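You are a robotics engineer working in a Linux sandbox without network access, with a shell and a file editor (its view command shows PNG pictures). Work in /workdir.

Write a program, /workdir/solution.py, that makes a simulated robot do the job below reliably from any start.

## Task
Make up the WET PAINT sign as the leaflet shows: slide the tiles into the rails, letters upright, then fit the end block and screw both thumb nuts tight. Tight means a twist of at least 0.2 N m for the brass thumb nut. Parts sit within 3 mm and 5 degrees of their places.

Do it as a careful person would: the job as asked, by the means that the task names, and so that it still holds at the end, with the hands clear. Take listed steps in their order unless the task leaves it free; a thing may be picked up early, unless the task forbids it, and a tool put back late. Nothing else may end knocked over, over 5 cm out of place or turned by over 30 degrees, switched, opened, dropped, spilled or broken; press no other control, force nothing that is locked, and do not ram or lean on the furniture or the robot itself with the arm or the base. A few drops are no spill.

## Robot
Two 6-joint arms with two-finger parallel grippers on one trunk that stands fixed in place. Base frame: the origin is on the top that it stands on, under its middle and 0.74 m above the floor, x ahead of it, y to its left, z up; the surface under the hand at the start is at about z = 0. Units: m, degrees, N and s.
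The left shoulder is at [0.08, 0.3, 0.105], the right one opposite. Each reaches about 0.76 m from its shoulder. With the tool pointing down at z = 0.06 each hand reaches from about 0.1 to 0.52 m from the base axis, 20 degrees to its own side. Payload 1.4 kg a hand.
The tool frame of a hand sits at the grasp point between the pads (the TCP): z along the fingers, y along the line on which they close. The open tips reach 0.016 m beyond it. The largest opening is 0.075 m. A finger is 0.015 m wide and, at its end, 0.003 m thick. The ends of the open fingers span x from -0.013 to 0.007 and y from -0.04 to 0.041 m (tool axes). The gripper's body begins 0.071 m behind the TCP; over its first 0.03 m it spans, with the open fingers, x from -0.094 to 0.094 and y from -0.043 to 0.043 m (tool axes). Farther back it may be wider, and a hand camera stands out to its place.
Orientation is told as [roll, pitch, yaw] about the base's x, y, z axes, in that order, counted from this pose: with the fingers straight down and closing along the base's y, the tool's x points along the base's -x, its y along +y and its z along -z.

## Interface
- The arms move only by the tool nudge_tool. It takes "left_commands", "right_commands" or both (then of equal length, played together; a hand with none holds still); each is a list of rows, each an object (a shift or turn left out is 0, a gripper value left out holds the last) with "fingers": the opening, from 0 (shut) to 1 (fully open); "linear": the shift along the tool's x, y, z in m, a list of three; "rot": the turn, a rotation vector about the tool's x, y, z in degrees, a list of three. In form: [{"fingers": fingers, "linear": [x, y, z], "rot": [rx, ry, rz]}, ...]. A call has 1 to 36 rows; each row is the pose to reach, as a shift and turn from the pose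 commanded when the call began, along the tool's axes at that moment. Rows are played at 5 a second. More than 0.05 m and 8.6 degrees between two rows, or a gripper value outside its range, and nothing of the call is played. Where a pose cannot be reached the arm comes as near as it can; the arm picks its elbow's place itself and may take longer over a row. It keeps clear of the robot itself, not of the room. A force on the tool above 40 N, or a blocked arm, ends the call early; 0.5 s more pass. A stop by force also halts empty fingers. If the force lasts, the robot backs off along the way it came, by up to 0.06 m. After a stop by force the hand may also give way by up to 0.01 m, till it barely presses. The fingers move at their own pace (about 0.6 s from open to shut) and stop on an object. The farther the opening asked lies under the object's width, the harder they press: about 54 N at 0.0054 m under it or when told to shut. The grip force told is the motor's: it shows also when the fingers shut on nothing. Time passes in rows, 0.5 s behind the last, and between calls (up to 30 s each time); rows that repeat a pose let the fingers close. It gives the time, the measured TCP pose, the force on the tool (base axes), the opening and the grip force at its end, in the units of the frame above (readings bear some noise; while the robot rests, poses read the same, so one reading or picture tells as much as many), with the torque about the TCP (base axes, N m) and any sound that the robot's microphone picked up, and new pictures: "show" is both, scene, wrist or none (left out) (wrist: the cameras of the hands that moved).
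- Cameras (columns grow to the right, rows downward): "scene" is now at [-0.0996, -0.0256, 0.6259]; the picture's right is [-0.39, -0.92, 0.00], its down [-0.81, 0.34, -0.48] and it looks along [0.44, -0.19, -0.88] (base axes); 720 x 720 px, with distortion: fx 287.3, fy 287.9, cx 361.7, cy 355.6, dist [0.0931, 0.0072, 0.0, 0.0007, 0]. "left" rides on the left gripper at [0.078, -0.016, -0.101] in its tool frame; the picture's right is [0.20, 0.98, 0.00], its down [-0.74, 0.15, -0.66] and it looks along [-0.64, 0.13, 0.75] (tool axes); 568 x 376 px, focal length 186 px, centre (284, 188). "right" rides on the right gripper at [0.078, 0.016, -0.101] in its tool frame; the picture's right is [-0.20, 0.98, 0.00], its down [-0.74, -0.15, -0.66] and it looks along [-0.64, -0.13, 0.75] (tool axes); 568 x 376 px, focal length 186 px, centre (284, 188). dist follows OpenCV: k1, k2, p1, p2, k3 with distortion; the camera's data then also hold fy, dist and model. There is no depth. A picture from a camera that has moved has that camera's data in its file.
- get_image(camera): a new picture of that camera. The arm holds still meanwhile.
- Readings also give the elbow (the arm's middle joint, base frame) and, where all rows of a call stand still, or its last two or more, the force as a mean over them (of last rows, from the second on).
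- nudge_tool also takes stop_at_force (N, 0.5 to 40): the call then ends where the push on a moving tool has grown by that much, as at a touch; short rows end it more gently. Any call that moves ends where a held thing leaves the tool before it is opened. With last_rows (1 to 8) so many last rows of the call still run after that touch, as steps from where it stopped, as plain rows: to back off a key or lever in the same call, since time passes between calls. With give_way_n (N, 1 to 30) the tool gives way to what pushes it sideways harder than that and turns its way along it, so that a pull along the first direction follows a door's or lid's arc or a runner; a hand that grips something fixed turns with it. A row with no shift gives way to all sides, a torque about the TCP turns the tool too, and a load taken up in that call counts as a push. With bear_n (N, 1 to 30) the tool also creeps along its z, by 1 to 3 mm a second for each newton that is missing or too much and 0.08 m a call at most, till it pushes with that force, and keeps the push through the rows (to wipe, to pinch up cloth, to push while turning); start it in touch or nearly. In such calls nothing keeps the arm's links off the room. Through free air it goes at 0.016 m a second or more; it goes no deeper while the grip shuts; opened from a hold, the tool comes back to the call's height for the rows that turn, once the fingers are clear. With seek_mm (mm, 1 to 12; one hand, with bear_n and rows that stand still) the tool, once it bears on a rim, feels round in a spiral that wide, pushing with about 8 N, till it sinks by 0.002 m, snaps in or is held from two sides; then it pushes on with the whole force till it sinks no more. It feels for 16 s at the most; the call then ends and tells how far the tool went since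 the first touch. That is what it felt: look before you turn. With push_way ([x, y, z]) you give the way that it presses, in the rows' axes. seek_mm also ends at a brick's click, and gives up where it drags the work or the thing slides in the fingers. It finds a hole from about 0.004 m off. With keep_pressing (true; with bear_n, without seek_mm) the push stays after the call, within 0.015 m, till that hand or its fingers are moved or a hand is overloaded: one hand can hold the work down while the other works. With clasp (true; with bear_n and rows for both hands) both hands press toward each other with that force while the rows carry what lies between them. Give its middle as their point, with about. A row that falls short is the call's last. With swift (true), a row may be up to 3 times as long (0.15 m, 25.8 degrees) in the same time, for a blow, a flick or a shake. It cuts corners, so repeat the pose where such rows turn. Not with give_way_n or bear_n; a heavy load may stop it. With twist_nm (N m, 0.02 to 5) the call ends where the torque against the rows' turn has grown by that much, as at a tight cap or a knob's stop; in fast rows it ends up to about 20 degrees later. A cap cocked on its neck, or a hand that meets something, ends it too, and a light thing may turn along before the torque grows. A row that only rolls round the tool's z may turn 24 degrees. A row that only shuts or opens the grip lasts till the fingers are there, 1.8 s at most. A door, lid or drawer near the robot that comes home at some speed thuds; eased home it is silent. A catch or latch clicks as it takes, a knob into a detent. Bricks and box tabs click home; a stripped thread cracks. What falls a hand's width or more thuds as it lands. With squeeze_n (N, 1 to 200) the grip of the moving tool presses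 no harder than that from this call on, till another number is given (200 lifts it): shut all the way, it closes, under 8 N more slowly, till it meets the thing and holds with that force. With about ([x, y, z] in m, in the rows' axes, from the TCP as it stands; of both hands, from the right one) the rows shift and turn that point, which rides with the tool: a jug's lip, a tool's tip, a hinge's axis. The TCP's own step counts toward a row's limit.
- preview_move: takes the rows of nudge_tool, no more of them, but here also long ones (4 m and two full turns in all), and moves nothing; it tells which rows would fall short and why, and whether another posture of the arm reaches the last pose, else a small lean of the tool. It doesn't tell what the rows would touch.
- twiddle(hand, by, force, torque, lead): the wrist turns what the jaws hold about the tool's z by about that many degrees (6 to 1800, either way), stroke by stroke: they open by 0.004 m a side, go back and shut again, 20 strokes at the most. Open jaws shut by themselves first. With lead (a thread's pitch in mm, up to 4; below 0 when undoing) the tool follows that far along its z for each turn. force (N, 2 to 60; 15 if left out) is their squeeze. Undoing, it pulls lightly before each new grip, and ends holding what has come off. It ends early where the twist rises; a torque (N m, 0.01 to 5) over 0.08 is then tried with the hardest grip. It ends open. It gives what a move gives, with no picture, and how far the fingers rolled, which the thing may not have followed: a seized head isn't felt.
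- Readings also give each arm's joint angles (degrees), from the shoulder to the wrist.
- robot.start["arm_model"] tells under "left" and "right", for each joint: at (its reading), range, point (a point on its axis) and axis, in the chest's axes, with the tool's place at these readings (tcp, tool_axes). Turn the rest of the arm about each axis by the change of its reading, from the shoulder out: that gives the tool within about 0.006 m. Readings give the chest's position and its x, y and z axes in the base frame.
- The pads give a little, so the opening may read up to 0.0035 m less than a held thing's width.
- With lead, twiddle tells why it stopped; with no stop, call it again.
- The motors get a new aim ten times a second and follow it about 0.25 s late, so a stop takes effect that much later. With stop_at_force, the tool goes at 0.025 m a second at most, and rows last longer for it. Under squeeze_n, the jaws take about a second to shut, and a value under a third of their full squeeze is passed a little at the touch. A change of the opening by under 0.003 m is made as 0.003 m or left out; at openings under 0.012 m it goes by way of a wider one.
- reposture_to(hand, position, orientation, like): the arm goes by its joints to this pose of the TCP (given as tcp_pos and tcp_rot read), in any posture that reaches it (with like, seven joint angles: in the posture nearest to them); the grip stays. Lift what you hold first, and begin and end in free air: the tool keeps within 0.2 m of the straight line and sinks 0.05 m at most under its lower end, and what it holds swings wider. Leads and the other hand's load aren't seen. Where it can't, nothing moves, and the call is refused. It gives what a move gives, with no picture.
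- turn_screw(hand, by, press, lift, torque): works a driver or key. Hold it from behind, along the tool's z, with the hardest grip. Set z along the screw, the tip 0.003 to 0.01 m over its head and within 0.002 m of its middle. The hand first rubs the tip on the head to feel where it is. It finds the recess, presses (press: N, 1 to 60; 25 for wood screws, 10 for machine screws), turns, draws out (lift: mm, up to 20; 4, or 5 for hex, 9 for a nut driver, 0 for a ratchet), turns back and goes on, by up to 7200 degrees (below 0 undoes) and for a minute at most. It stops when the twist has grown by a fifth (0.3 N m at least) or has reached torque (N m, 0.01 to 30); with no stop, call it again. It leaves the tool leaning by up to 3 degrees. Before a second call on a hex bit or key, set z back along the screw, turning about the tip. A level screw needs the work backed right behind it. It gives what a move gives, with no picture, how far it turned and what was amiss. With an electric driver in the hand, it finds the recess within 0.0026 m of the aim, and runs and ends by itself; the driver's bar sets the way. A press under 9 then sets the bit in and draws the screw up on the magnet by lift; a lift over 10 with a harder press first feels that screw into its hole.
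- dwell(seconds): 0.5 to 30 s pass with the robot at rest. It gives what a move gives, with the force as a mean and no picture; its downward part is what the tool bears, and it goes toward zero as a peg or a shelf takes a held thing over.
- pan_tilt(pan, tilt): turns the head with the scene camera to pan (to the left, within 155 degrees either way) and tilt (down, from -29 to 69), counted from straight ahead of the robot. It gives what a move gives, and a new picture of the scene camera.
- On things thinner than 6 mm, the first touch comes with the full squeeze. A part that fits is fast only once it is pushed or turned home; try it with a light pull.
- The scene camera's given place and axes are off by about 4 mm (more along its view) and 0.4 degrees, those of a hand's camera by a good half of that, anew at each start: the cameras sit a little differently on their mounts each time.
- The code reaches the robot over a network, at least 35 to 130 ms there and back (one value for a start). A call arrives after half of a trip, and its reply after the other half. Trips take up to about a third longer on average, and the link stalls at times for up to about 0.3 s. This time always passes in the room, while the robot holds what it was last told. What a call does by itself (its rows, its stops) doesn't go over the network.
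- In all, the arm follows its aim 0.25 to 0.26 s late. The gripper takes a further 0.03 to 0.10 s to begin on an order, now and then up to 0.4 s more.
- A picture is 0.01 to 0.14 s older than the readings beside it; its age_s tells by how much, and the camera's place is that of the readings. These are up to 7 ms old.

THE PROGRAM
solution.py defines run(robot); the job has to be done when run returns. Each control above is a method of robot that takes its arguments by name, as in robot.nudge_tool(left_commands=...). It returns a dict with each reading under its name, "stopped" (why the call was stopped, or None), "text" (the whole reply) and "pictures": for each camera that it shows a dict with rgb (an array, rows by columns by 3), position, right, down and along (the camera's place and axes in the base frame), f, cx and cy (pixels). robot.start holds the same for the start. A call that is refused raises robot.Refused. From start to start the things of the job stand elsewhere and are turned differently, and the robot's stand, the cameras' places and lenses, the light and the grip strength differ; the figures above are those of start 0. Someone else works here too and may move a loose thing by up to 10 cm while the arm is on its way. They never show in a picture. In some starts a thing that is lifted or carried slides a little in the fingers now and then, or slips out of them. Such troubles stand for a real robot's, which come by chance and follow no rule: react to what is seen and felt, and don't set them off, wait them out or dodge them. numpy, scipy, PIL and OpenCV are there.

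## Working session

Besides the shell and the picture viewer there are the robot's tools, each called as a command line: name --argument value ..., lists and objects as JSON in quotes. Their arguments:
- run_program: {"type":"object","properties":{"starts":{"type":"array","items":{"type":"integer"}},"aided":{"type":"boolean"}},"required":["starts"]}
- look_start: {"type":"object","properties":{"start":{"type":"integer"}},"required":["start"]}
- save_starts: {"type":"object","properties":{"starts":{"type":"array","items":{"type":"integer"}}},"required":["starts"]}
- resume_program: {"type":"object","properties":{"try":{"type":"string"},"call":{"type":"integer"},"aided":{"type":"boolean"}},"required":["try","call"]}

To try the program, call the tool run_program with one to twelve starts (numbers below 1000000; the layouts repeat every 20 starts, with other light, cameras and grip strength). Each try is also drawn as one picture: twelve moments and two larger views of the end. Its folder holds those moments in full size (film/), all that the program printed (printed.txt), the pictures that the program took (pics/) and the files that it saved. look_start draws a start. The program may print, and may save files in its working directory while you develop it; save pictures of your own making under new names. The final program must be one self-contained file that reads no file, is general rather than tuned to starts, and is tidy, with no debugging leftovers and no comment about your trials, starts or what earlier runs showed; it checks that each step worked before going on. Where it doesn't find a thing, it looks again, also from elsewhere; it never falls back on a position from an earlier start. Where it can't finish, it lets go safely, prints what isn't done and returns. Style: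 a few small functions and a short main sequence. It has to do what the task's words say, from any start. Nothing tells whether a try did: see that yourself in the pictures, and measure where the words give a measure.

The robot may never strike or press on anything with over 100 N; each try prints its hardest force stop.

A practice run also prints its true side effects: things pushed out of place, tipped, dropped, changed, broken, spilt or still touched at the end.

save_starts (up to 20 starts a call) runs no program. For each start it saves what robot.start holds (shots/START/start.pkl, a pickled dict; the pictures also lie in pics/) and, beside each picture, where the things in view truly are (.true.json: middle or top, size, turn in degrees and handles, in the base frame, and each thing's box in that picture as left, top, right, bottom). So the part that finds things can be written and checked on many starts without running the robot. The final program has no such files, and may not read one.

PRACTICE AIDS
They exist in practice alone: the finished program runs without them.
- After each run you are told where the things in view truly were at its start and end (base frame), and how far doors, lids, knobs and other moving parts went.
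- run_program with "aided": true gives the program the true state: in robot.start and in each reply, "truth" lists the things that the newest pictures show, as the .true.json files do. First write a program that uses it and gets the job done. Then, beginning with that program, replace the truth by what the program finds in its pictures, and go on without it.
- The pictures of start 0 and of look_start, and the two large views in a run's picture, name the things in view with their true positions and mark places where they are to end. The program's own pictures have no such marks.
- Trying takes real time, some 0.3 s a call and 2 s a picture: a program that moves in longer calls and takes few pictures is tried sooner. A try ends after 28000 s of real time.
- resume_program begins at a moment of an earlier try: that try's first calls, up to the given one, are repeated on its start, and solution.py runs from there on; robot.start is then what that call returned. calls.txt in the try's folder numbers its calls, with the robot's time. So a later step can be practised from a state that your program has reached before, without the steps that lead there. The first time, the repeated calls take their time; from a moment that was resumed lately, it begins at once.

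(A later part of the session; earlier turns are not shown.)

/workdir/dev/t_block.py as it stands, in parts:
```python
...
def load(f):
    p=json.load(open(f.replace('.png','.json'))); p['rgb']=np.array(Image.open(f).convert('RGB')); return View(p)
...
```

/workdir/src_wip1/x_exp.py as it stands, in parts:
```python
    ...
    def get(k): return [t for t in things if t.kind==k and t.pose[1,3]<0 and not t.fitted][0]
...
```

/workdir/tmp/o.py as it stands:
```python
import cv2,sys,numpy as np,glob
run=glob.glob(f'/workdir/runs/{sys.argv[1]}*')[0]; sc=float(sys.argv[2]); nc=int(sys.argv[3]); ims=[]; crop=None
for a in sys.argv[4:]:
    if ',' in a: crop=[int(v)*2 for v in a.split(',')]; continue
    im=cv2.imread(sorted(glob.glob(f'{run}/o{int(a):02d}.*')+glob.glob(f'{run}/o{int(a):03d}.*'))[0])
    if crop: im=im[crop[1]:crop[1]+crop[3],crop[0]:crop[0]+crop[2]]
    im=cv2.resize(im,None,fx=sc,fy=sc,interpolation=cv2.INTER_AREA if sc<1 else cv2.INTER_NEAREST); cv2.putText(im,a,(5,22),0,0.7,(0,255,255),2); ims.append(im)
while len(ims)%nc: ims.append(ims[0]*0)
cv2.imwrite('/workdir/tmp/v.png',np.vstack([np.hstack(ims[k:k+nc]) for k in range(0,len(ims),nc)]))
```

```bash
cd /workdir && grep -v "stroke twist\|wring\|^ L[0-9]* c[0-9]* . \[.*\] >board[^ ]* *\(@.*\)\?$" runs/050_start542/out.txt | sed -n '10,140p' | cut -c1-200
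```

```text
 cal right [ 0.1  0.1  0.  -0.2  0.8 -3. ] [ 3.7  3.3  0.5 -0.  -0.2  0. ] lens [-0.2  2.2  0.   0.   0.1  0.2] 0.88
== the end block t=88 call [26]
 plan block [ 381. -613.    4.] right turn 90 lean 0 op 56 0 calls 4
 L8 c33 r [ 1.2 -1.6 -2.5  0.6  0.   0.1] >block:0.73
 L9 c35 r [-0.8 -0.3 -0.7  0.2  0.  -0.1] >block:0.72
   settle left [-0.5  2.4 -0.3  0.3  0.3  0.1] 4
 DROP block [ 386. -366.   47.] on board [211.   72.9  47.3   8.7]
the end block: dropped on purpose
 S10 board[368, -146, 0]:0.97 tray:0.72 tray:0.50 *:0.99 A:0.97 T:0.84 W:0.86 N:1.00 *:0.99 T:0.97 E:0.99 I:1.00 P:1.00 nut[148, -314, 0]:0.71 nut[274, -364, 0]:0.71 block[387, -369, 0]:0.88
 plan block [ 387. -369.   -0.] right turn 90 lean 0 op 64 0 calls 6
 L11 c63 r [ 0.9 -0.6  0.3 -0.3 -0.   0. ] >block:0.85
 L12 c65 r [ 0.4 -0.2  0.1 -0.1 -0.2 -0. ] >block:0.82
 L13 c74 r [-0.  -0.1 -0.5  0.1  0.1 -0.1] >board:0.97 held [-0.6  0.1 -0.7  0.5  0.2  0.2] 0.96 @[136.3  -0.5  47.2  -0.3] @[136.3  -0.5  47.2  -0.3]
 L14 c76 r [-0.1  0.2 -0.1 -0.   0.   0.1] >board:0.97 held [ 0.4 -0.2 -0.3  0.2  0.1 -0. ] 0.95 @[136.9  -1.8  39.    0.1] @[136.9  -1.8  39.    0.1]
 L15 c81 r [-0.1 -0.2 -0.1 -0.1  0.   0. ] >board:0.96 held [-0.3  0.4 -0.  -0.  -0.   0. ] 0.94 @[137.3   0.5  39.9   0.1] @[137.3   0.5  39.9   0.1]
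   settle left [-0.5  0.6 -4.9  0.   0.2  0.2] 5
 L16 c97 r [ 0.4  0.1  0.1  0.1 -0.1 -0.1] >board:0.97 held [ 0.3 -0.1  0.4 -0.2  0.8 -0. ] 0.92 @[137.5  -1.3  45.8  -0.1] @[137.5  -1.3  45.8  -0.1]
 L17 c99 r [-0.4 -0.4  0.1  0.   0.1  0. ] >board:0.96 held [ 0.1  0.6 -0.3 -0.1 -0.   0.1] 0.94 @[137.9  -2.3  40.2  -0.1] @[137.9  -2.3  40.2  -0.1]
 L18 c108 r [ 0.   0.9 -0.2 -0.  -0.   0.1] >board:0.97 held [-0.4 -0.5 -0.3  0.   0.1 -0. ] 0.95 @[137.   -1.2  39.1   0. ] @[137.   -1.2  39.1   0. ]
   settle left [-0.1 -0.5 -5.   0.1  0.2 -0.1] 5
 L19 c115 r [ 0.1  0.3  0.2  0.  -0.   0. ] >board:0.97 held [ 0.4 -0.1  0.2  0.   0.6  0. ] 0.95 @[136.8   0.1  47.3   0. ] @[136.8   0.1  47.3   0. ]
 L20 c117 r [ 0.2 -0.1  0.1 -0.   0.   0. ] >board:0.96 held [ 0.3 -0.3  0.1  0.1  0.1 -0. ] 0.95 @[136.6   1.1  41.8   0.1] @[136.6   1.1  41.8   0.1]
 L21 c127 r [-0.1 -0.8 -0.1 -0.1  0.  -0.1] >board:0.96 held [-0.2  0.2  0.1 -0.2  0.1  0.1] 0.96 @[138.1   1.1  38.9  -0.2] @[138.1   1.1  38.9  -0.2]
   settle left [-0.2 -0.6 -4.9 -0.   0.1 -0.1] 5
 L22 c146 r [-0.2  0.3 -0.1  0.1 -0.  -0. ] >board:0.97 held [-0.3  0.1 -0.2 -0.1  0.5 -0.1] 0.93 @[137.   -1.6  45.6   0.2] @[137.   -1.6  45.6   0.2]
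 L23 c148 r [-0.1  0.1 -0.2  0.1  0.1  0.1] >board:0.95 held [ 0.2 -0.7 -0.   0.1  0.1  0.1] 0.94 @[137.4  -0.9  40.2   0.2] @[137.4  -0.9  40.2   0.2]
 L24 c151 r [ 0.3 -0.6  0.1 -0.  -0.1 -0.1] >board:0.98 held [ 0.3  0.5  0.2  0.  -0.  -0.1] 0.94 @[136.4  -0.1  38.9  -0.2] @[136.4  -0.1  38.9  -0.2]
   settle left [-0.4  0.8 -4.7  0.1  0.1  0.2] 5
 L25 c159 r [ 0.   1.   0.1 -0.1 -0.   0.2] >board:0.96 held [ 0.1  0.3 -0.2 -0.1  0.8 -0.1] 0.92 @[137.3  -0.2  47.3   0. ] @[137.3  -0.2  47.3   0. ]
 L26 c161 r [-0.1 -0.1 -0.2  0.   0.1 -0. ] >board:0.96 held [ 0.2 -0.2 -0.2 -0.  -0.  -0. ] 0.94 @[138.   -1.2  40.3  -0. ] @[138.   -1.2  40.3  -0. ]
 L27 c164 r [-0.2 -0.2  0.2 -0.  -0.  -0.1] >board:0.98 held [-0.2 -0.2  0.2 -0.   0.1  0.1] 0.95 @[138.9  -0.1  39.8  -0.1] @[138.9  -0.1  39.8  -0.1]
 L28 c179 r [ 0.4  0.2  0.2  0.   0.  -0.2] board:0.25 @[137.5  -0.2  14.2  -0.1]
== a thumb nut t=267 call [179]
 plan nut [ 273. -362.    0.] right turn 90 lean 0 op 42 0 calls 4
 L29 c185 r [-0.1  0.7 -0.4 -0.1 -0.   0.1] >nut:0.86
 L30 c187 r [ 0.4 -0.2  0.   0.1 -0.   0. ] >nut:1.00
 DROP nut [ 363. -330.   49.] on board [181.6  41.3  49.2 -27.3]
a thumb nut: dropped on purpose
 S31 board[368, -147, 0]:0.70 tray:0.78 tray:0.53 *:1.00 A:0.95 T:0.84 W:0.86 N:1.00 *:0.99 T:0.96 E:1.00 I:1.00 P:0.99 nut[148, -314, 0]:0.71 nut[362, -333, 0]:0.68
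 plan nut [ 362. -333.    0.] right turn 90 lean 0 op 42 7 calls 6
 L32 c212 r [-0.2 -0.8 -0.1  0.  -0.1 -0. ] 
 LIES nut [ 363. -332.   -0.] -180
 L33 c213 r [ 0.1  0.1 -0.   0.  -0.  -0. ] >nut:0.76
 L34 c215 r [ 0.2 -0.8  0.1 -0.   0.  -0.1] >nut:0.91
 L35 c224 r [ 1.6 -0.4  0.6  0.1  0.2 -0.1] >board:0.61 I:0.11 held [-0.7  0.8 -0.  -0.  -0.   0. ] 0.68 @[ 139.2   71.    52.3 -150.6] @[ 139.2   71.    52.3 -150.6]
 L36 c226 r [-0.1 -0.1  0.1 -0.1  0.1  0. ] >board:0.75 I:0.06 held [ 1.5 -0.1  0.   0.  -0.  -0. ] 0.73 @[ 135.3   75.5   40.2 -150.3] @[ 135.3   75.5   40.2 -150.3]
 L37 c234 r [-0.5  0.2 -0.1 -0.1 -0.1  0.1] >board:0.68 I:0.09 held [-1.1 -0.1 -0.   0.  -0.   0. ] 0.81 @[ 138.1   74.2   39.  -149.9] @[ 138.1   74.2   39.  -149.9]
   settle left [-1.  -2.5 -3.  -0.5  0.6 -0.2] 5
 L38 c246 r [ 0.3  0.2 -0.6  0.1 -0.   0.1] *:0.10 held [ 0.6 -0.3 -0.  -0.  -0.  -0. ] 0.66 @[137.4  75.5  29.2 140.4] @[137.4  75.5  29.2 140.4]
 strokes right lean 0 [  75. -123.]
 L39 c254 r [ 0.3 -1.4  0.4  0.1 -0.  -0.1] >board:0.60 I:0.02 @[137.3  74.2  29.4  -0.1]
 L40 c263 r [ 0.2  0.2 -0.3 -0.  -0.  -0. ] >board:0.59 nut:0.12 I:0.04 @[137.4  74.2  28.7  -0. ]
 L41 c271 r [-0.9  1.1 -0.4 -0.1 -0.1  0.1] >board:0.57 nut:0.06 I:0.04 @[137.3  74.3  28.1   0. ]
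 L42 c279 r [ 0.5 -0.7  0.4  0.1  0.  -0.1] >board:0.56 I:0.05 @[137.   74.1  28.7  -0.1]
 L43 c287 r [-0.1 -0.  -0.1 -0.  -0.   0. ] >board:0.49 nut:0.18 I:0.05 @[137.3  74.2  27.   -0. ]
 L44 c295 r [ 0.4 -0.3  0.1  0.  -0.  -0.1] >board:0.56 nut:0.03 I:0.04 @[137.3  74.2  26.5  -0. ]
 L45 c303 r [-0.4  0.4 -0.1 -0.   0.   0.1] >board:0.54 I:0.07 @[137.3  74.2  25.9  -0. ]
a thumb nut: the nut is not on its stud
 S46 board[367, -142, 0]:0.78 tray:0.72 tray:0.64 *:0.99 A:0.98 T:0.97 W:0.99 N:1.00 *:1.00 T:0.94 I:1.00 P:0.98 E:0.88 nut[147, -310, 0]:0.71 nut[309, 4, 0]:0.65
 plan nut [ 147. -310.   -0.] right turn 150 lean 16 op 75 9 calls 180
 L47 c496 r [ 0.3  0.7  0.5  0.  -0.3  0. ] 
 LIES nut [ 147. -314.    0.] -180
 L48 c497 r [ 0.1 -0.1 -0.  -0.  -0.  -0. ] >nut:0.89
 L49 c499 r [ 0.5  0.1 -0.2  0.  -0.  -0. ] >nut:0.92
   settle left [ 1.  -1.5 -6.8 -0.1 -0.4  0.6] 4
   settle left [-0.6 -0.4 -3.9  0.1  0.1  1. ] 4
a thumb nut: the right hand does not get to its place
 S50 board[368, -144, 0]:0.79 tray:0.83 tray:0.50 *:0.99 A:0.99 T:0.97 W:0.97 N:0.99 *:1.00 T:0.94 E:0.92 I:0.96 P:0.98 nut[148, -312, 0]:0.71 nut[311, 2, 0]:0.68
 plan nut [ 148. -312.   -0.] right turn 150 lean 16 op 42 9 calls 166
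 L51 c685 r [-0.3 -0.1  0.2 -0.  -0.   0. ] board:0.52
 LIES nut [ 147. -313.    0.] -180
 L52 c686 r [ 0.  -0.1 -0.  -0.  -0.  -0. ] board:0.50 >nut:0.93
 L53 c688 r [ 0.3  0.2 -0.6  0.   0.  -0. ] board:0.44 >nut:0.91
   settle left [ 0.9 -1.2 -3.6 -0.1 -0.4  0.8] 4
 L54 c704 r [ 1.   0.2 -0.4 -0.1 -0.  -0.1] >board:0.59 held [ 0.7  0.1  0.2  0.  -0.  -0. ] 1.00 @[139.2  76.8  47.6 -89.9] @[139.2  76.8  47.6 -89.9]
 L55 c706 r [-0.2 -0.   0.1 -0.   0.   0. ] >board:0.59 held [ 0.  -0.1 -0.   0.   0.  -0. ] 0.97 @[139.5  75.4  41.8 -90. ] @[139.5  75.4  41.8 -90. ]
 L56 c708 r [-0.4 -0.9  0.1 -0.  -0.   0. ] >board:0.56 held [ 0.4  0.9  0.1 -0.   0.   0. ] 0.93 @[137.7  74.4  39.3 -90.1] @[137.7  74.4  39.3 -90.1]
   settle left [-0.7  0.4  1.9  0.1  0.  -0.2] 5
   effort 1
   effort 2
 L57 c716 r [-0.4  0.8  0.1  0.1  0.   0.1] board:0.43 held [-0.2 -1.  -0.1  0.   0.  -0. ] 0.97 @[ 137.9   74.2   31.1 -159.8] @[ 137.9   74.2   31.1 -159.8]
 strokes right lean 8 [210.  12.]
 L70 c827 r [-0.7  0.9 -0.1 -0.   0.   0.1] >nut:0.97 @[137.7  74.3  25.5   0.2]
== a thumb nut t=1110 call [827]
 plan nut [311.   2.   0.] right turn 180 lean 8 op 42 0 calls 4
   effort 1
   effort 2
 L71 c833 r FAIL[-0.  -0.1  0.  -0.   0.  -0. ] board:0.41
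a thumb nut: the nut is not where it was
 S72 board[367, -146, 0]:0.60 tray:0.70 tray:0.53 *:0.99 A:0.97 T:0.87 W:0.88 N:1.00 *:0.99 T:0.97 E:0.98 I:1.00 P:0.99 nut[402, -296, 25]:0.50
 plan nut [ 402. -296.   25.] right turn -120 lean 16 op 42 4 calls 6
 L73 c850 r [-0.4 -0.4  0.4 -0.2  0.1  0. ] N:0.06
 LIES nut [ 405. -296.   27.] 180
 L74 c851 r [ 0.1  0.1  0.   0.   0.  -0. ] N:0.10 >nut:0.96
 L75 c853 r [ 0.3  1.2 -0.1 -0.  -0.1  0.1] N:0.15 >nut:0.93
 DROP nut [483. -79.  31.] on board [ 91.3 -95.1  31.4 118.4]
a thumb nut: dropped on purpose
 S76 board[395, 51, 0]:0.72 tray:0.93 tray:0.87 *:0.99 A:0.97 T:0.98 W:1.00 T:0.90 N:0.99 *:0.99 P:1.00 E:0.92 I:1.00 nut[306, 3, 0]:0.70
 plan nut [306.   3.   0.] right turn 180 lean 8 op 42 11 calls 6
 L77 c879 r [-0.8  0.1  0.7 -0.1  0.3  0. ] *:0.43 nut:0.54
 LIES standing nut [303.   0.  -1.] 89
 L78 c883 r [ 2.5 -0.1 -0.2  0.1 -0.1 -0.1] N:0.08 *:0.43 >standing nut:0.80
 L79 c885 r [-0.5  0.4  0.  -0.1 -0.   0.1] T:0.16 N:0.36 >standing nut:0.84
 L80 c894 r [-1.4 -0.5 -1.2  0.   0.2 -0.1]  held [ 1.2  0.7 -0.7 -0.1 -0.  -0.1] 0.80
a thumb nut: it was a fallen, standing nut
 S81 board[396, 49, 0]:0.71 tray:0.76 tray:0.53 *:1.00 A:1.00 T:0.99 W:0.97 T:0.99 N:0.98 *:0.99 P:0.99 E:0.98 I:0.97 nut[258, -18, 0]:0.70
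 plan nut [258. -18.   0.] right turn 150 lean 0 op 42 0 calls 6
 L82 c914 r [ 0.5  0.3  1.8 -0.1 -0.2  0.1] 
 LIES nut [258. -20.   0.] 180
 L83 c915 r [ 0.4 -0.1 -0.7  0.  -0.  -0. ] >nut:0.88
 L84 c917 r [ 0.5  0.  -0.5  0.  -0.1  0. ] board:0.37 >nut:0.86
 L85 c926 r [-1.5 -0.2  0.7 -0.   0.1  0.1] >board:0.86 held [-1.6 -1.1 -0.   0.  -0.   0. ] 0.96 @[136.6 -75.2  50.6  -0.3] @[136.6 -75.2  50.6  -0.3]
 L86 c928 r [ 0.1  0.1 -0.   0.  -0.  -0. ] >board:0.87 held [ 0.4 -0.3 -0.  -0.  -0.  -0. ] 0.98 @[138.2 -74.1  43.4  -0.3] @[138.2 -74.1  43.4  -0.3]
   settle left [-1.2 -0.2 -0.5 -0.2  0.1  0.1] 12
 L87 c941 r [ 0.8  0.3 -0.  -0.  -0.1  0. ] >board:0.90 held [ 0.4  0.6 -0.  -0.  -0.  -0. ] 1.00 @[137.  -72.7  40.   -0. ] @[137.  -72.7  40.   -0. ]
   settle left [ 0.2  0.5  0.7  0.1 -0.2  0.1] 5
 L88 c956 r [-0.7 -0.4 -0.1 -0.1  0.2 -0.1] A:0.36 W:0.42 held [ 0.2 -0.5 -0.  -0.  -0.  -0. ] 0.74 @[137.9 -75.2  32.4 -69.4] @[137.9 -75.2  32.4 -69.4]
 strokes right lean 8 [240.  42.]
 L91 c979 r [-0.6  1.3  0.4  0.1 -0.1  0.1] >board:0.75 I:0.10 @[137.9 -74.1  30.7   0.1]
 L93 c994 r [-0.3  0.3 -0.1 -0.   0.   0.1] >board:0.76 I:0.51 @[138.  -74.   29.4  -0. ]
 L94 c1002 r [-0.1  0.4  0.3  0.  -0.1  0. ] >board:0.74 I:0.39 @[137.8 -74.2  28.7   0. ]
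 L95 c1010 r [-0.2 -0.1 -0.3 -0.1  0.  -0. ] >board:0.75 I:0.36 @[137.8 -74.2  28.2   0. ]
 L96 c1017 r [ 0.1  0.  -0.2 -0.  -0.1  0. ] >board:0.74 I:0.25 @[137.7 -74.2  27.6   0. ]
 L97 c1025 r [ 0.4 -0.3  0.2  0.1  0.1 -0.1] >board:0.76 I:0.36 @[137.6 -74.1  27.1  -0. ]
 L101 c1068 r [ 0.3 -0.7  0.3  0.1 -0.  -0. ] >nut:0.85 @[137.8 -74.2  25.6   0.1]
The sign is made up.
END t=1669 calls 1075 real 1038
```

View /workdir/runs/050_start542/film.png

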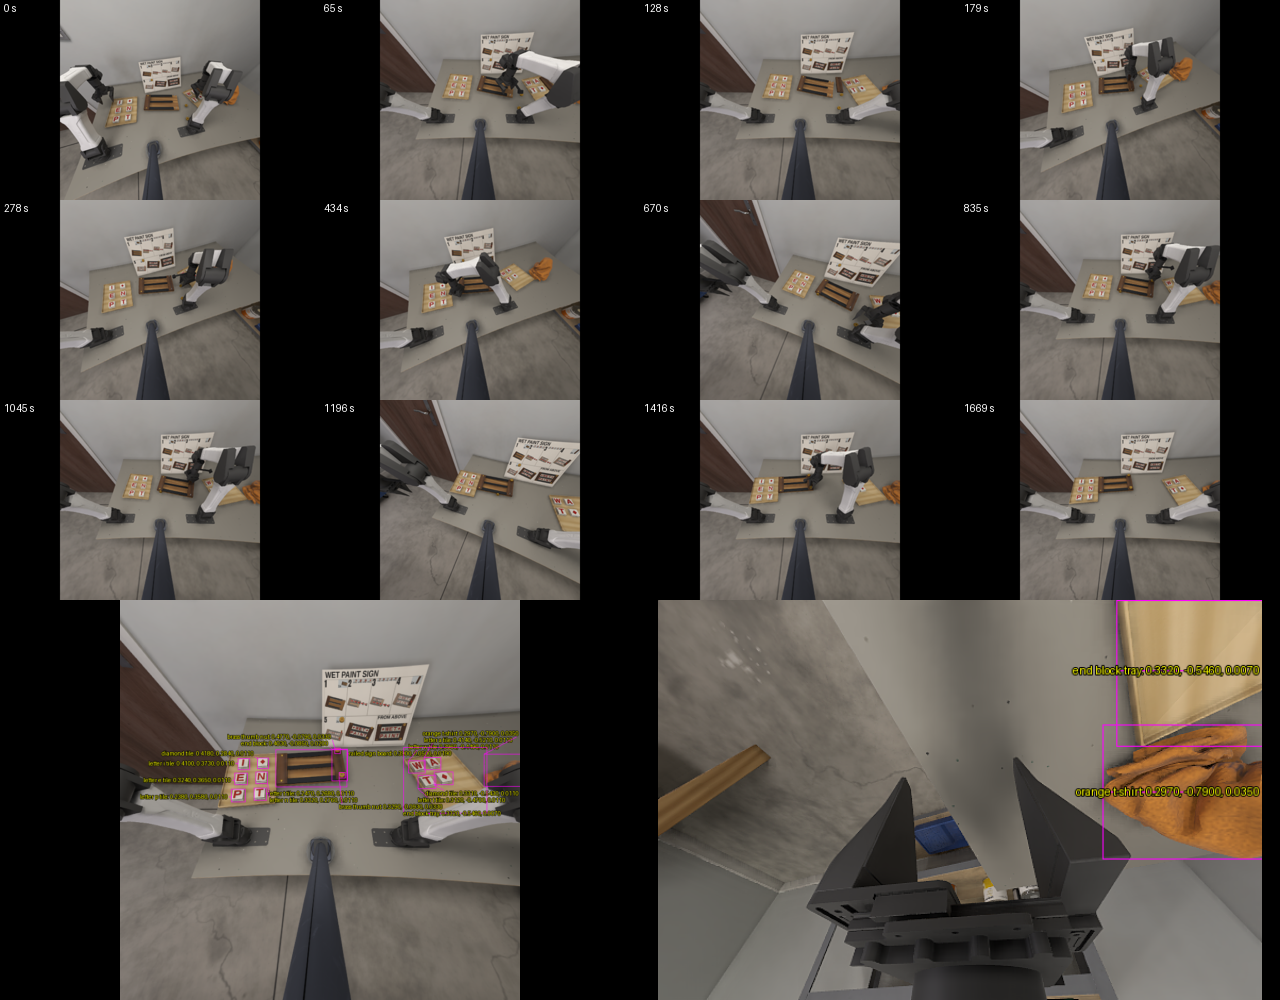

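```bash
cd /workdir && python3 tmp/o.py 050_start542 1 4 380,150,380,330 33 36 38 39 41 43 44 45; python3 - <<'E'
import pickle
C=pickle.load(open('/workdir/runs/050_start542/calls.pkl','rb'))
for c,k,t in C:
    if 286<=c<=312: print(c,len(k['right_commands']),k['right_commands'][-1].get('fingers'),[l.split(': ')[-1] for l in t.split('\n') if l.startswith(('right_tcp','right_contact','right_wrist','right_grip','time'))],[l for l in t.split('\n') if 'stop' in l or 'sound' in l])
E
grep -n "not on its stud" runs/*/out.txt runs/*/printed.txt
```

```text
286 1 None ['478.3', '[0.3218, 0.0015, 0.0471]', '[0.9, -1.3, 147.1]', '[3.7, 5.4, 0.4]', '[-0.11, -0.02, -0.06]', '0.0424', '0.0'] []
288 1 None ['480.4', '[0.3211, 0.002, 0.0468]', '[1.0, -1.2, 147.2]', '[0.6, 2.4, 0.0]', '[-0.03, 0.02, -0.03]', '0.0424', '0.1'] []
289 1 None ['481.3', '[0.3216, 0.0025, 0.0485]', '[0.7, -1.2, 147.5]', '[-1.0, -0.6, -1.0]', '[0.0, -0.02, -0.03]', '0.0424', '0.0'] []
290 1 0.0 ['482.7', '[0.3221, 0.0043, 0.0498]', '[0.1, -1.2, 147.8]', '[-0.8, -0.9, -0.3]', '[0.06, -0.07, 0.02]', '0.0267', '56.7'] []
291 36 None ['490.6', '[0.3296, 0.0093, 0.0536]', '[1.5, 0.9, -50.2]', '[0.6, 0.4, 1.7]', '[-0.01, -0.1, 0.05]', '0.0254', '57.0'] []
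292 1 0.56 ['491.7', '[0.3286, 0.0086, 0.0533]', '[1.1, 0.9, -50.6]', '[2.2, 1.4, 0.4]', '[-0.01, -0.05, 0.04]', '0.0424', '0.0'] []
293 36 None ['499.6', '[0.3229, 0.0012, 0.0461]', '[0.9, -1.4, 141.5]', '[-1.1, -0.5, -0.8]', '[-0.05, -0.05, -0.06]', '0.0424', '0.0'] []
294 1 None ['500.4', '[0.322, 0.0021, 0.0464]', '[0.9, -1.4, 147.4]', '[1.6, 3.4, -1.1]', '[-0.03, 0.03, -0.05]', '0.0424', '0.1'] []
296 1 None ['502.6', '[0.322, 0.0018, 0.0462]', '[0.9, -1.4, 147.3]', '[1.9, 2.4, 0.3]', '[-0.01, 0.01, 0.01]', '0.0424', '0.0'] []
297 1 None ['503.4', '[0.3204, 0.0042, 0.0483]', '[0.4, -1.3, 147.7]', '[1.4, 1.5, -3.2]', '[0.03, -0.04, 0.07]', '0.0424', '0.0'] []
298 1 0.0 ['504.4', '[0.3203, 0.0047, 0.048]', '[0.4, -1.2, 147.9]', '[1.0, 0.6, 0.3]', '[0.03, 0.01, 0.03]', '0.0252', '57.7'] []
299 36 None ['512.3', '[0.321, 0.0081, 0.0483]', '[-0.6, 1.6, -49.6]', '[3.7, 1.6, 0.6]', '[0.01, -0.06, 0.1]', '0.0252', '57.2'] []
300 1 0.56 ['513.4', '[0.3222, 0.0075, 0.0481]', '[-0.6, 1.5, -49.9]', '[1.9, 1.1, 0.4]', '[0.01, 0.02, 0.04]', '0.042', '0.1'] []
301 36 None ['521.2', '[0.321, 0.0034, 0.0466]', '[1.1, -1.2, 142.0]', '[3.0, 4.5, -0.5]', '[-0.03, 0.06, -0.05]', '0.042', '0.1'] []
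302 1 None ['522.2', '[0.3221, 0.0022, 0.0464]', '[0.9, -1.4, 147.5]', '[4.8, 6.7, 0.5]', '[-0.11, -0.02, -0.1]', '0.042', '0.1'] []
304 1 None ['524.3', '[0.3216, 0.0022, 0.0461]', '[1.1, -1.4, 147.5]', '[0.2, 0.9, -0.5]', '[-0.03, 0.05, -0.01]', '0.042', '0.0'] []
305 1 None ['525.2', '[0.3209, 0.003, 0.0478]', '[0.6, -1.2, 147.5]', '[1.0, 0.2, -1.3]', '[0.01, 0.01, -0.01]', '0.042', '0.1'] []
306 1 0.0 ['526.2', '[0.3213, 0.0033, 0.0491]', '[0.1, -1.3, 147.5]', '[-0.3, -0.4, -1.3]', '[0.02, -0.01, 0.0]', '0.0', '43.9'] []
307 1 0.10666666666666667 ['527.2', '[0.3215, 0.004, 0.0503]', '[0.0, -1.2, 147.5]', '[-0.2, -0.9, -0.5]', '[0.0, -0.02, 0.04]', '0.008', '0.0'] []
308 3 None ['528.5', '[0.3219, 0.0022, 0.0724]', '[0.4, -1.3, 147.4]', '[0.3, 0.0, -2.5]', '[0.08, -0.03, -0.02]', '0.008', '0.0'] []
310 36 None ['537.2', '[0.2368, -0.3989, 0.1613]', '[1.1, -0.4, -33.8]', '[0.1, 0.4, 0.0]', '[0.02, 0.0, -0.06]', '0.008', '0.0'] []
311 16 None ['541.0', '[0.0171, -0.5595, 0.163]', '[0.8, -0.6, -103.2]', '[0.8, 4.5, -3.9]', '[-0.08, 0.0, -0.02]', '0.008', '0.0'] []
312 1 1.0 ['542.3', '[0.0166, -0.5602, 0.1628]', '[0.6, -0.6, -103.1]', '[1.5, 1.1, -0.9]', '[-0.02, -0.03, 0.0]', '0.075', '0.1'] []
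runs/046_start509/out.txt:259:a thumb nut: the nut is not on its stud
runs/050_start542/out.txt:73:a thumb nut: the nut is not on its stud
runs/050_start544/out.txt:92:a thumb nut: the nut is not on its stud
```

View /workdir/tmp/v.png

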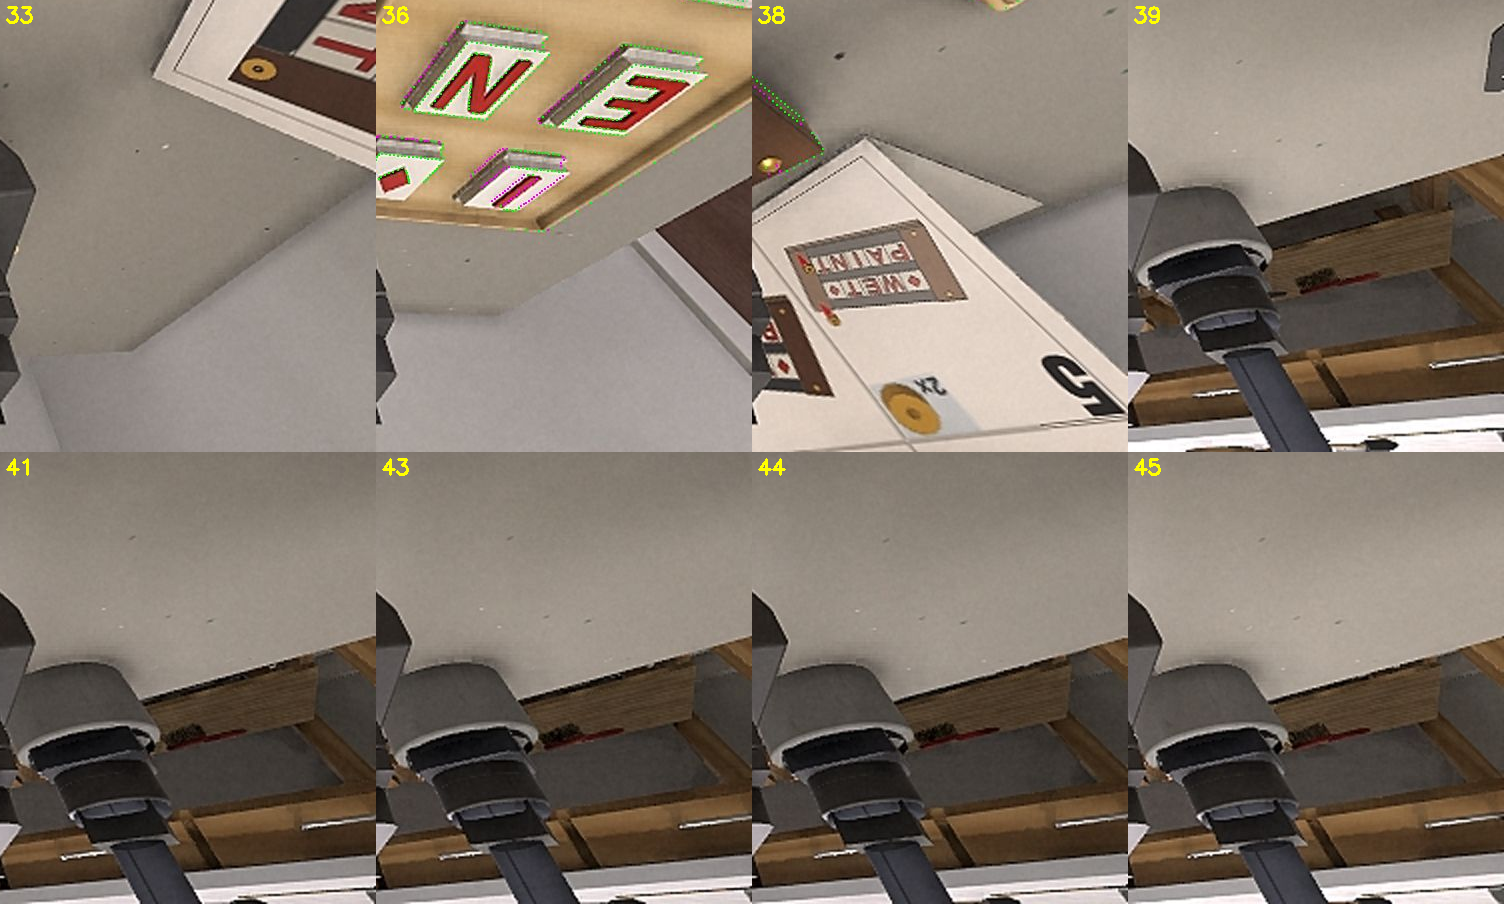

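```bash
cd /workdir && python3 tmp/o.py 050_start542 0.45 3 33 36 37 38 39 40 43 44 45; grep -B22 "not on its stud" runs/050_start544/out.txt | grep -v "stroke twist" | cut -c1-170
```

```text
 L35 c201 r [ 3.5 -3.7 -0.4 -0.2 -0.   0. ] board:0.20
 LIES nut [ 348. -312.    0.] 180
 L36 c202 r [-1.6  1.9  0.1  0.1 -0.   0. ] board:0.13 >nut:0.94
 L37 c204 r [-0.1 -0.7 -0.   0.1  0.  -0.1] board:0.41 >nut:1.00
 L38 c213 r [-0.3 -0.7 -0.  -0.1  0.1  0. ] >board:0.75 N:0.01 *:0.48 E:0.03 I:0.12 held [-0.4 -0.   0.1  0.   0.  -0. ] 0.93 @[140.4  74.5  49.6 -30.4] @[140.4  74.5  49
 L39 c215 r [ 0.  -0.1 -0.4 -0.   0.1  0. ] >board:0.75 N:0.03 *:0.47 I:0.14 held [ 2.   0.4 -0.2  0.   0.  -0. ] 0.93 @[140.8  73.   42.7 -30.3] @[140.8  73.   42.7 -30.
 L40 c223 r [-0.2  1.8  0.2  0.   0.   0.2] >board:0.67 N:0.02 *:0.53 I:0.14 held [-0.9 -0.5  0.1 -0.   0.  -0. ] 0.89 @[134.5  74.3  38.9 -29.8] @[134.5  74.3  38.9 -29.
   settle left [-0.6 -0.2 -0.7  0.1  0.1  0. ] 12
   settle left [-1.  -0.7  0.3 -0.3  0.1 -0.2] 5
 L41 c242 r [ 0.5 -0.4  0.3  0.1 -0.2 -0. ]  held [-0.8  1.   0.1  0.   0.  -0. ] 1.00 @[134.   74.6  29.2 -99.5] @[134.   74.6  29.2 -99.5]
 strokes right lean 0 [210.  12.]
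 L42 c249 r [-0.4 -1.1  0.3 -0.   0.2 -0.1] >board:0.63 nut:0.11 T:0.28 @[137.2  74.2  29.2  -0. ]
 L43 c258 r [-0.1  0.1 -0.3  0.  -0.  -0.1] >board:0.55 T:0.22 @[137.3  74.2  28.7  -0. ]
 L44 c266 r [-0.1  1.3  0.3  0.1 -0.   0. ] >board:0.56 nut:0.13 T:0.34 @[137.1  74.3  28.1   0.1]
 L45 c275 r [ 0.2 -1.4 -0.5 -0.1  0.  -0.1] >board:0.57 T:0.31 @[137.5  74.1  27.6  -0.1]
   settle left [-1.  -0.2 -1.3 -0.2  0.3 -0.2] 4
 L46 c286 r [ 0.2  0.4  0.1  0.1 -0.   0.1] >board:0.57 T:0.22 @[137.3  74.4  27.    0. ]
   settle left [-0.6 -1.  -2.6 -0.1  0.4 -0.2] 4
a thumb nut: the nut is not on its stud
```

View /workdir/tmp/v.png

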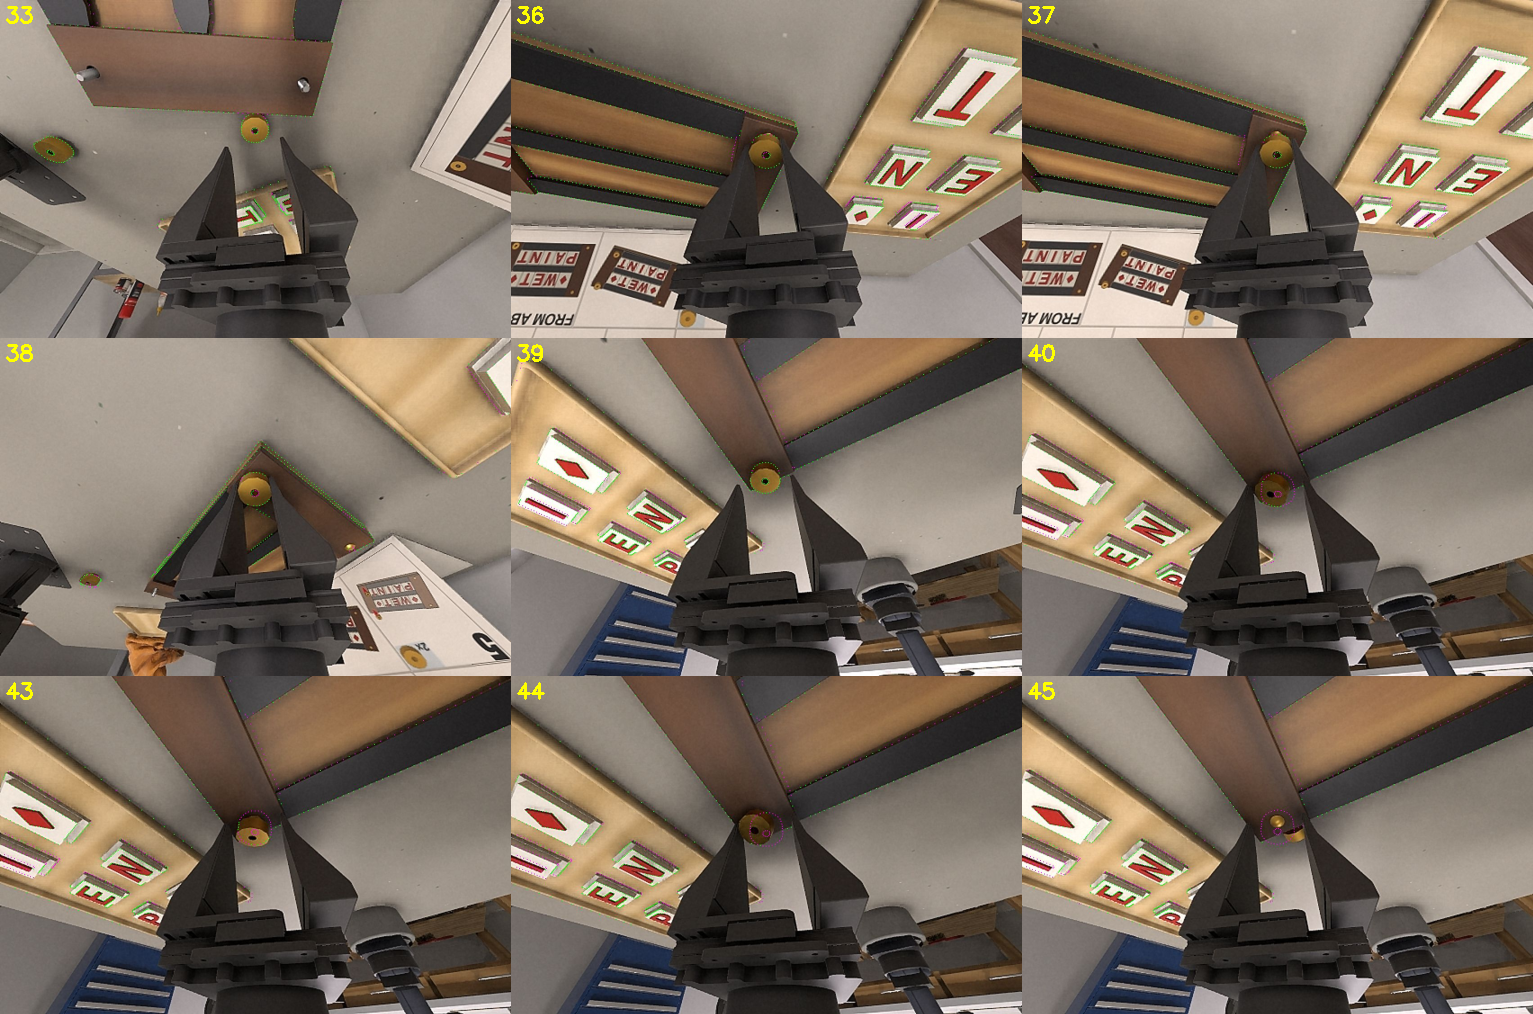

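```bash
cd /workdir && sed -n '/DROP block/,/^Not/p' runs/050_start553/out.txt | sed 's/tray:.*nut\[/nut[/' | cut -c1-200 | head -60; python3 tmp/o.py 050_start553 0.45 3 10 11 12 14 15 17
```

```text
 DROP block [ 371. -258.   47.] on board [161.1   9.7  46.3  -1. ]
the end block: dropped on purpose
 S10 board[355, -97, 0]:0.74 nut[265, -418, 4]:0.70
 L11 c54 r [-0.4 -1.7  0.4  0.3 -0.1 -0. ] board:0.13
 plan block [ 369. -269.    0.] right turn 90 lean 0 op 64 0 calls 6
   effort 1
 L12 c62 r [ 2.1 -1.4 -0.4 -0.1  0.1 -0.2] board:0.07 >block:0.45
 L13 c64 r [-1.   1.2 -0.3 -0.1  0.   0.3] >block:0.47
   settle left [-0.2 -0.5 -5.6 -0.3  0.2  0. ] 4
   settle left [-0.2  0.  -5.7 -0.1 -0.2  0. ] 4
the end block: the right hand does not get to its place
 S14 board[357, -97, 0]:0.80 nut[267, -417, 4]:0.70 block[372, -268, 0]:0.10
 plan block [ 372. -268.   -0.] right turn 90 lean 0 op 64 0 calls 6
 L15 c89 r [ 1.  -0.6  0.3 -0.  -0.2 -0.1] >block:0.44
   effort 1
   effort 2
 L16 c91 r [-0.2  0.   0.1  0.   0.   0.1] >block:0.39
   settle left [ 0.8  0.2 -5.9  0.1 -0.4  0.1] 4
   settle left [ 0.6 -0.1 -6.3 -0.1  0.1  0. ] 4
the end block: the right hand does not get to its place
 S17 board[356, -98, 0]:0.86 nut[266, -418, 4]:0.70 block[373, -267, 1]:0.17
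 plan block [ 373. -267.    1.] right turn 90 lean 8 op 64 0 calls 6
   effort 1
   effort 2
 L18 c116 r [ 1.9 -0.6 -0.2  0.1  0.1 -0.1] board:0.43 >block:0.48
 L19 c118 r [-1.6  0.8  0.  -0.1 -0.   0.2] board:0.35 >block:0.44
   settle left [ 0.3 -0.4 -3.1 -0.1  0.1  0. ] 4
   settle left [-0.1  0.1 -3.  -0.1  0.1 -0.1] 4
 L20 c133 r [ 1.2 -0.3 -0.3  0.3 -0.2 -0.1] >board:0.68 held [ 0.   1.  -1.6  0.1  0.2 -0.1] 0.63 @[137.    3.   50.1   0.2] @[137.    3.   50.1   0.2]
 L21 c135 r [-0.4  0.   0.  -0.   0.1  0. ] >board:0.72 held [ 0.2  0.1 -0.5 -0.4  0.2 -0. ] 0.49 @[137.4  -0.7  41.3   0.2] @[137.4  -0.7  41.3   0.2]
 L22 c138 r [-0.1 -0.1 -0.1  0.  -0.1 -0. ] >board:0.67 held [-0.3  0.3 -1.  -0.3  0.8  0.2] 0.54 @[137.1   0.7  40.4  -0.4] @[137.1   0.7  40.4  -0.4]
   settle left [ 0.8  0.5  1.7  0.1 -0.5 -0. ] 5
   settle left [ 0.9 -0.8 -8.   0.  -0.  -0.1] 2
   settle left [-0.3 -0.7 -8.1  0.1  0.1 -0.1] 4
the end block: the right hand does not get to its place
 L23 c157 r [-0.9  0.2  0.  -0.3  0.   0.1]  held [ 0.4  0.7  1.4 -0.3  2.   1.5] 0.48
 S24 board[355, -97, 0]:0.96 nut[266, -418, 4]:0.70 block[372, -267, 2]:0.03
 L25 c170 l [3.3 2.8 2.3 2.  0.4 0.7] >board:0.87 A:0.36 T:0.54
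 L26 c172 l [ 0.6  1.   0.5 -0.1  0.5 -0.3] board:0.01
 L27 c174 l [ 1.4 -4.   0.9 -0.3  0.2  0.2] nut:0.26
 L28 c179 r [ 0.2 -1.1  2.5  0.8 -2.7 -3.6] >board:0.90 E:0.54
 L29 c181 r [ 1.1  0.8 -2.3 -0.2  0.3  0.1] block:0.06
 L30 c183 r [ 3.4  0.1  0.3  0.6 -0.1  0.1] T:0.34 P:0.22 nut:0.22 block:0.42
 cal left [-0.  -0.4  0.3  1.9  0.7  0.4] [10.1 -2.6 -0.9  0.1 -0.3  0. ] lens [ 0.3 -4.2  0.3  0.2 -0.  -0.3] 0.94
 cal right [-0.   0.5 -0.3 -1.9 -0.1  3.2] [-5.1 -6.2  2.4  0.1 -0.4 -0. ] lens [-0.2 -1.   3.5  0.1  0.   0.2] 0.88
 plan block [ 374. -270.    2.] right turn 90 lean 0 op 56 0 calls 6
   effort 1
   effort 2
 L31 c194 r FAIL[-0.3  0.  -0.1 -0.   0.  -0. ] A:0.37 *:0.30 W:0.16 T:0.03
the end block: the block is not where it was
 S32 board[357, -97, 0]:0.70 nut[267, -417, 4]:0.70
 L33 c204 r [ 0.3 -0.9  1.  -0.  -0.4  0. ] nut:0.09
   effort 1
   effort 2
 L34 c206 r [-0.  0. -0.  0.  0. -0.] board:0.15 A:0.43 nut:0.55
 L35 c209 r [ 0.5  0.7 -0.1  0.  -0.1  0. ] nut:0.33
 L36 c212 r [ 1.2 -1.1  0.2 -0.  -0.3 -0.2] board:0.37 nut:0.20
 L37 c214 r [ 0.   0.8 -0.6  0.1  0.3  0.2] 
 plan block [ 391. -276.    0.] right turn 90 lean 0 op 64 0 calls 6
   effort 1Traceback (most recent call last):
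  File "/workdir/tmp/o.py", line 9, in <module>
    cv2.imwrite('/workdir/tmp/v.png',np.vstack([np.hstack(ims[k:k+nc]) for k in range(0,len(ims),nc)]))
                                                ~~~~~~~~~^^^^^^^^^^^^^
    return _nx.concatenate(arrs, 1, dtype=dtype, casting=casting)
           ~~~~~~~~~~~~~~~^^^^^^^^^^^^^^^^^^^^^^^^^^^^^^^^^^^^^^^
ValueError: all the input array dimensions except for the concatenation axis must match exactly, but along dimension 0, the array at index 0 has size 342 and the array at index 1 has size 338
```

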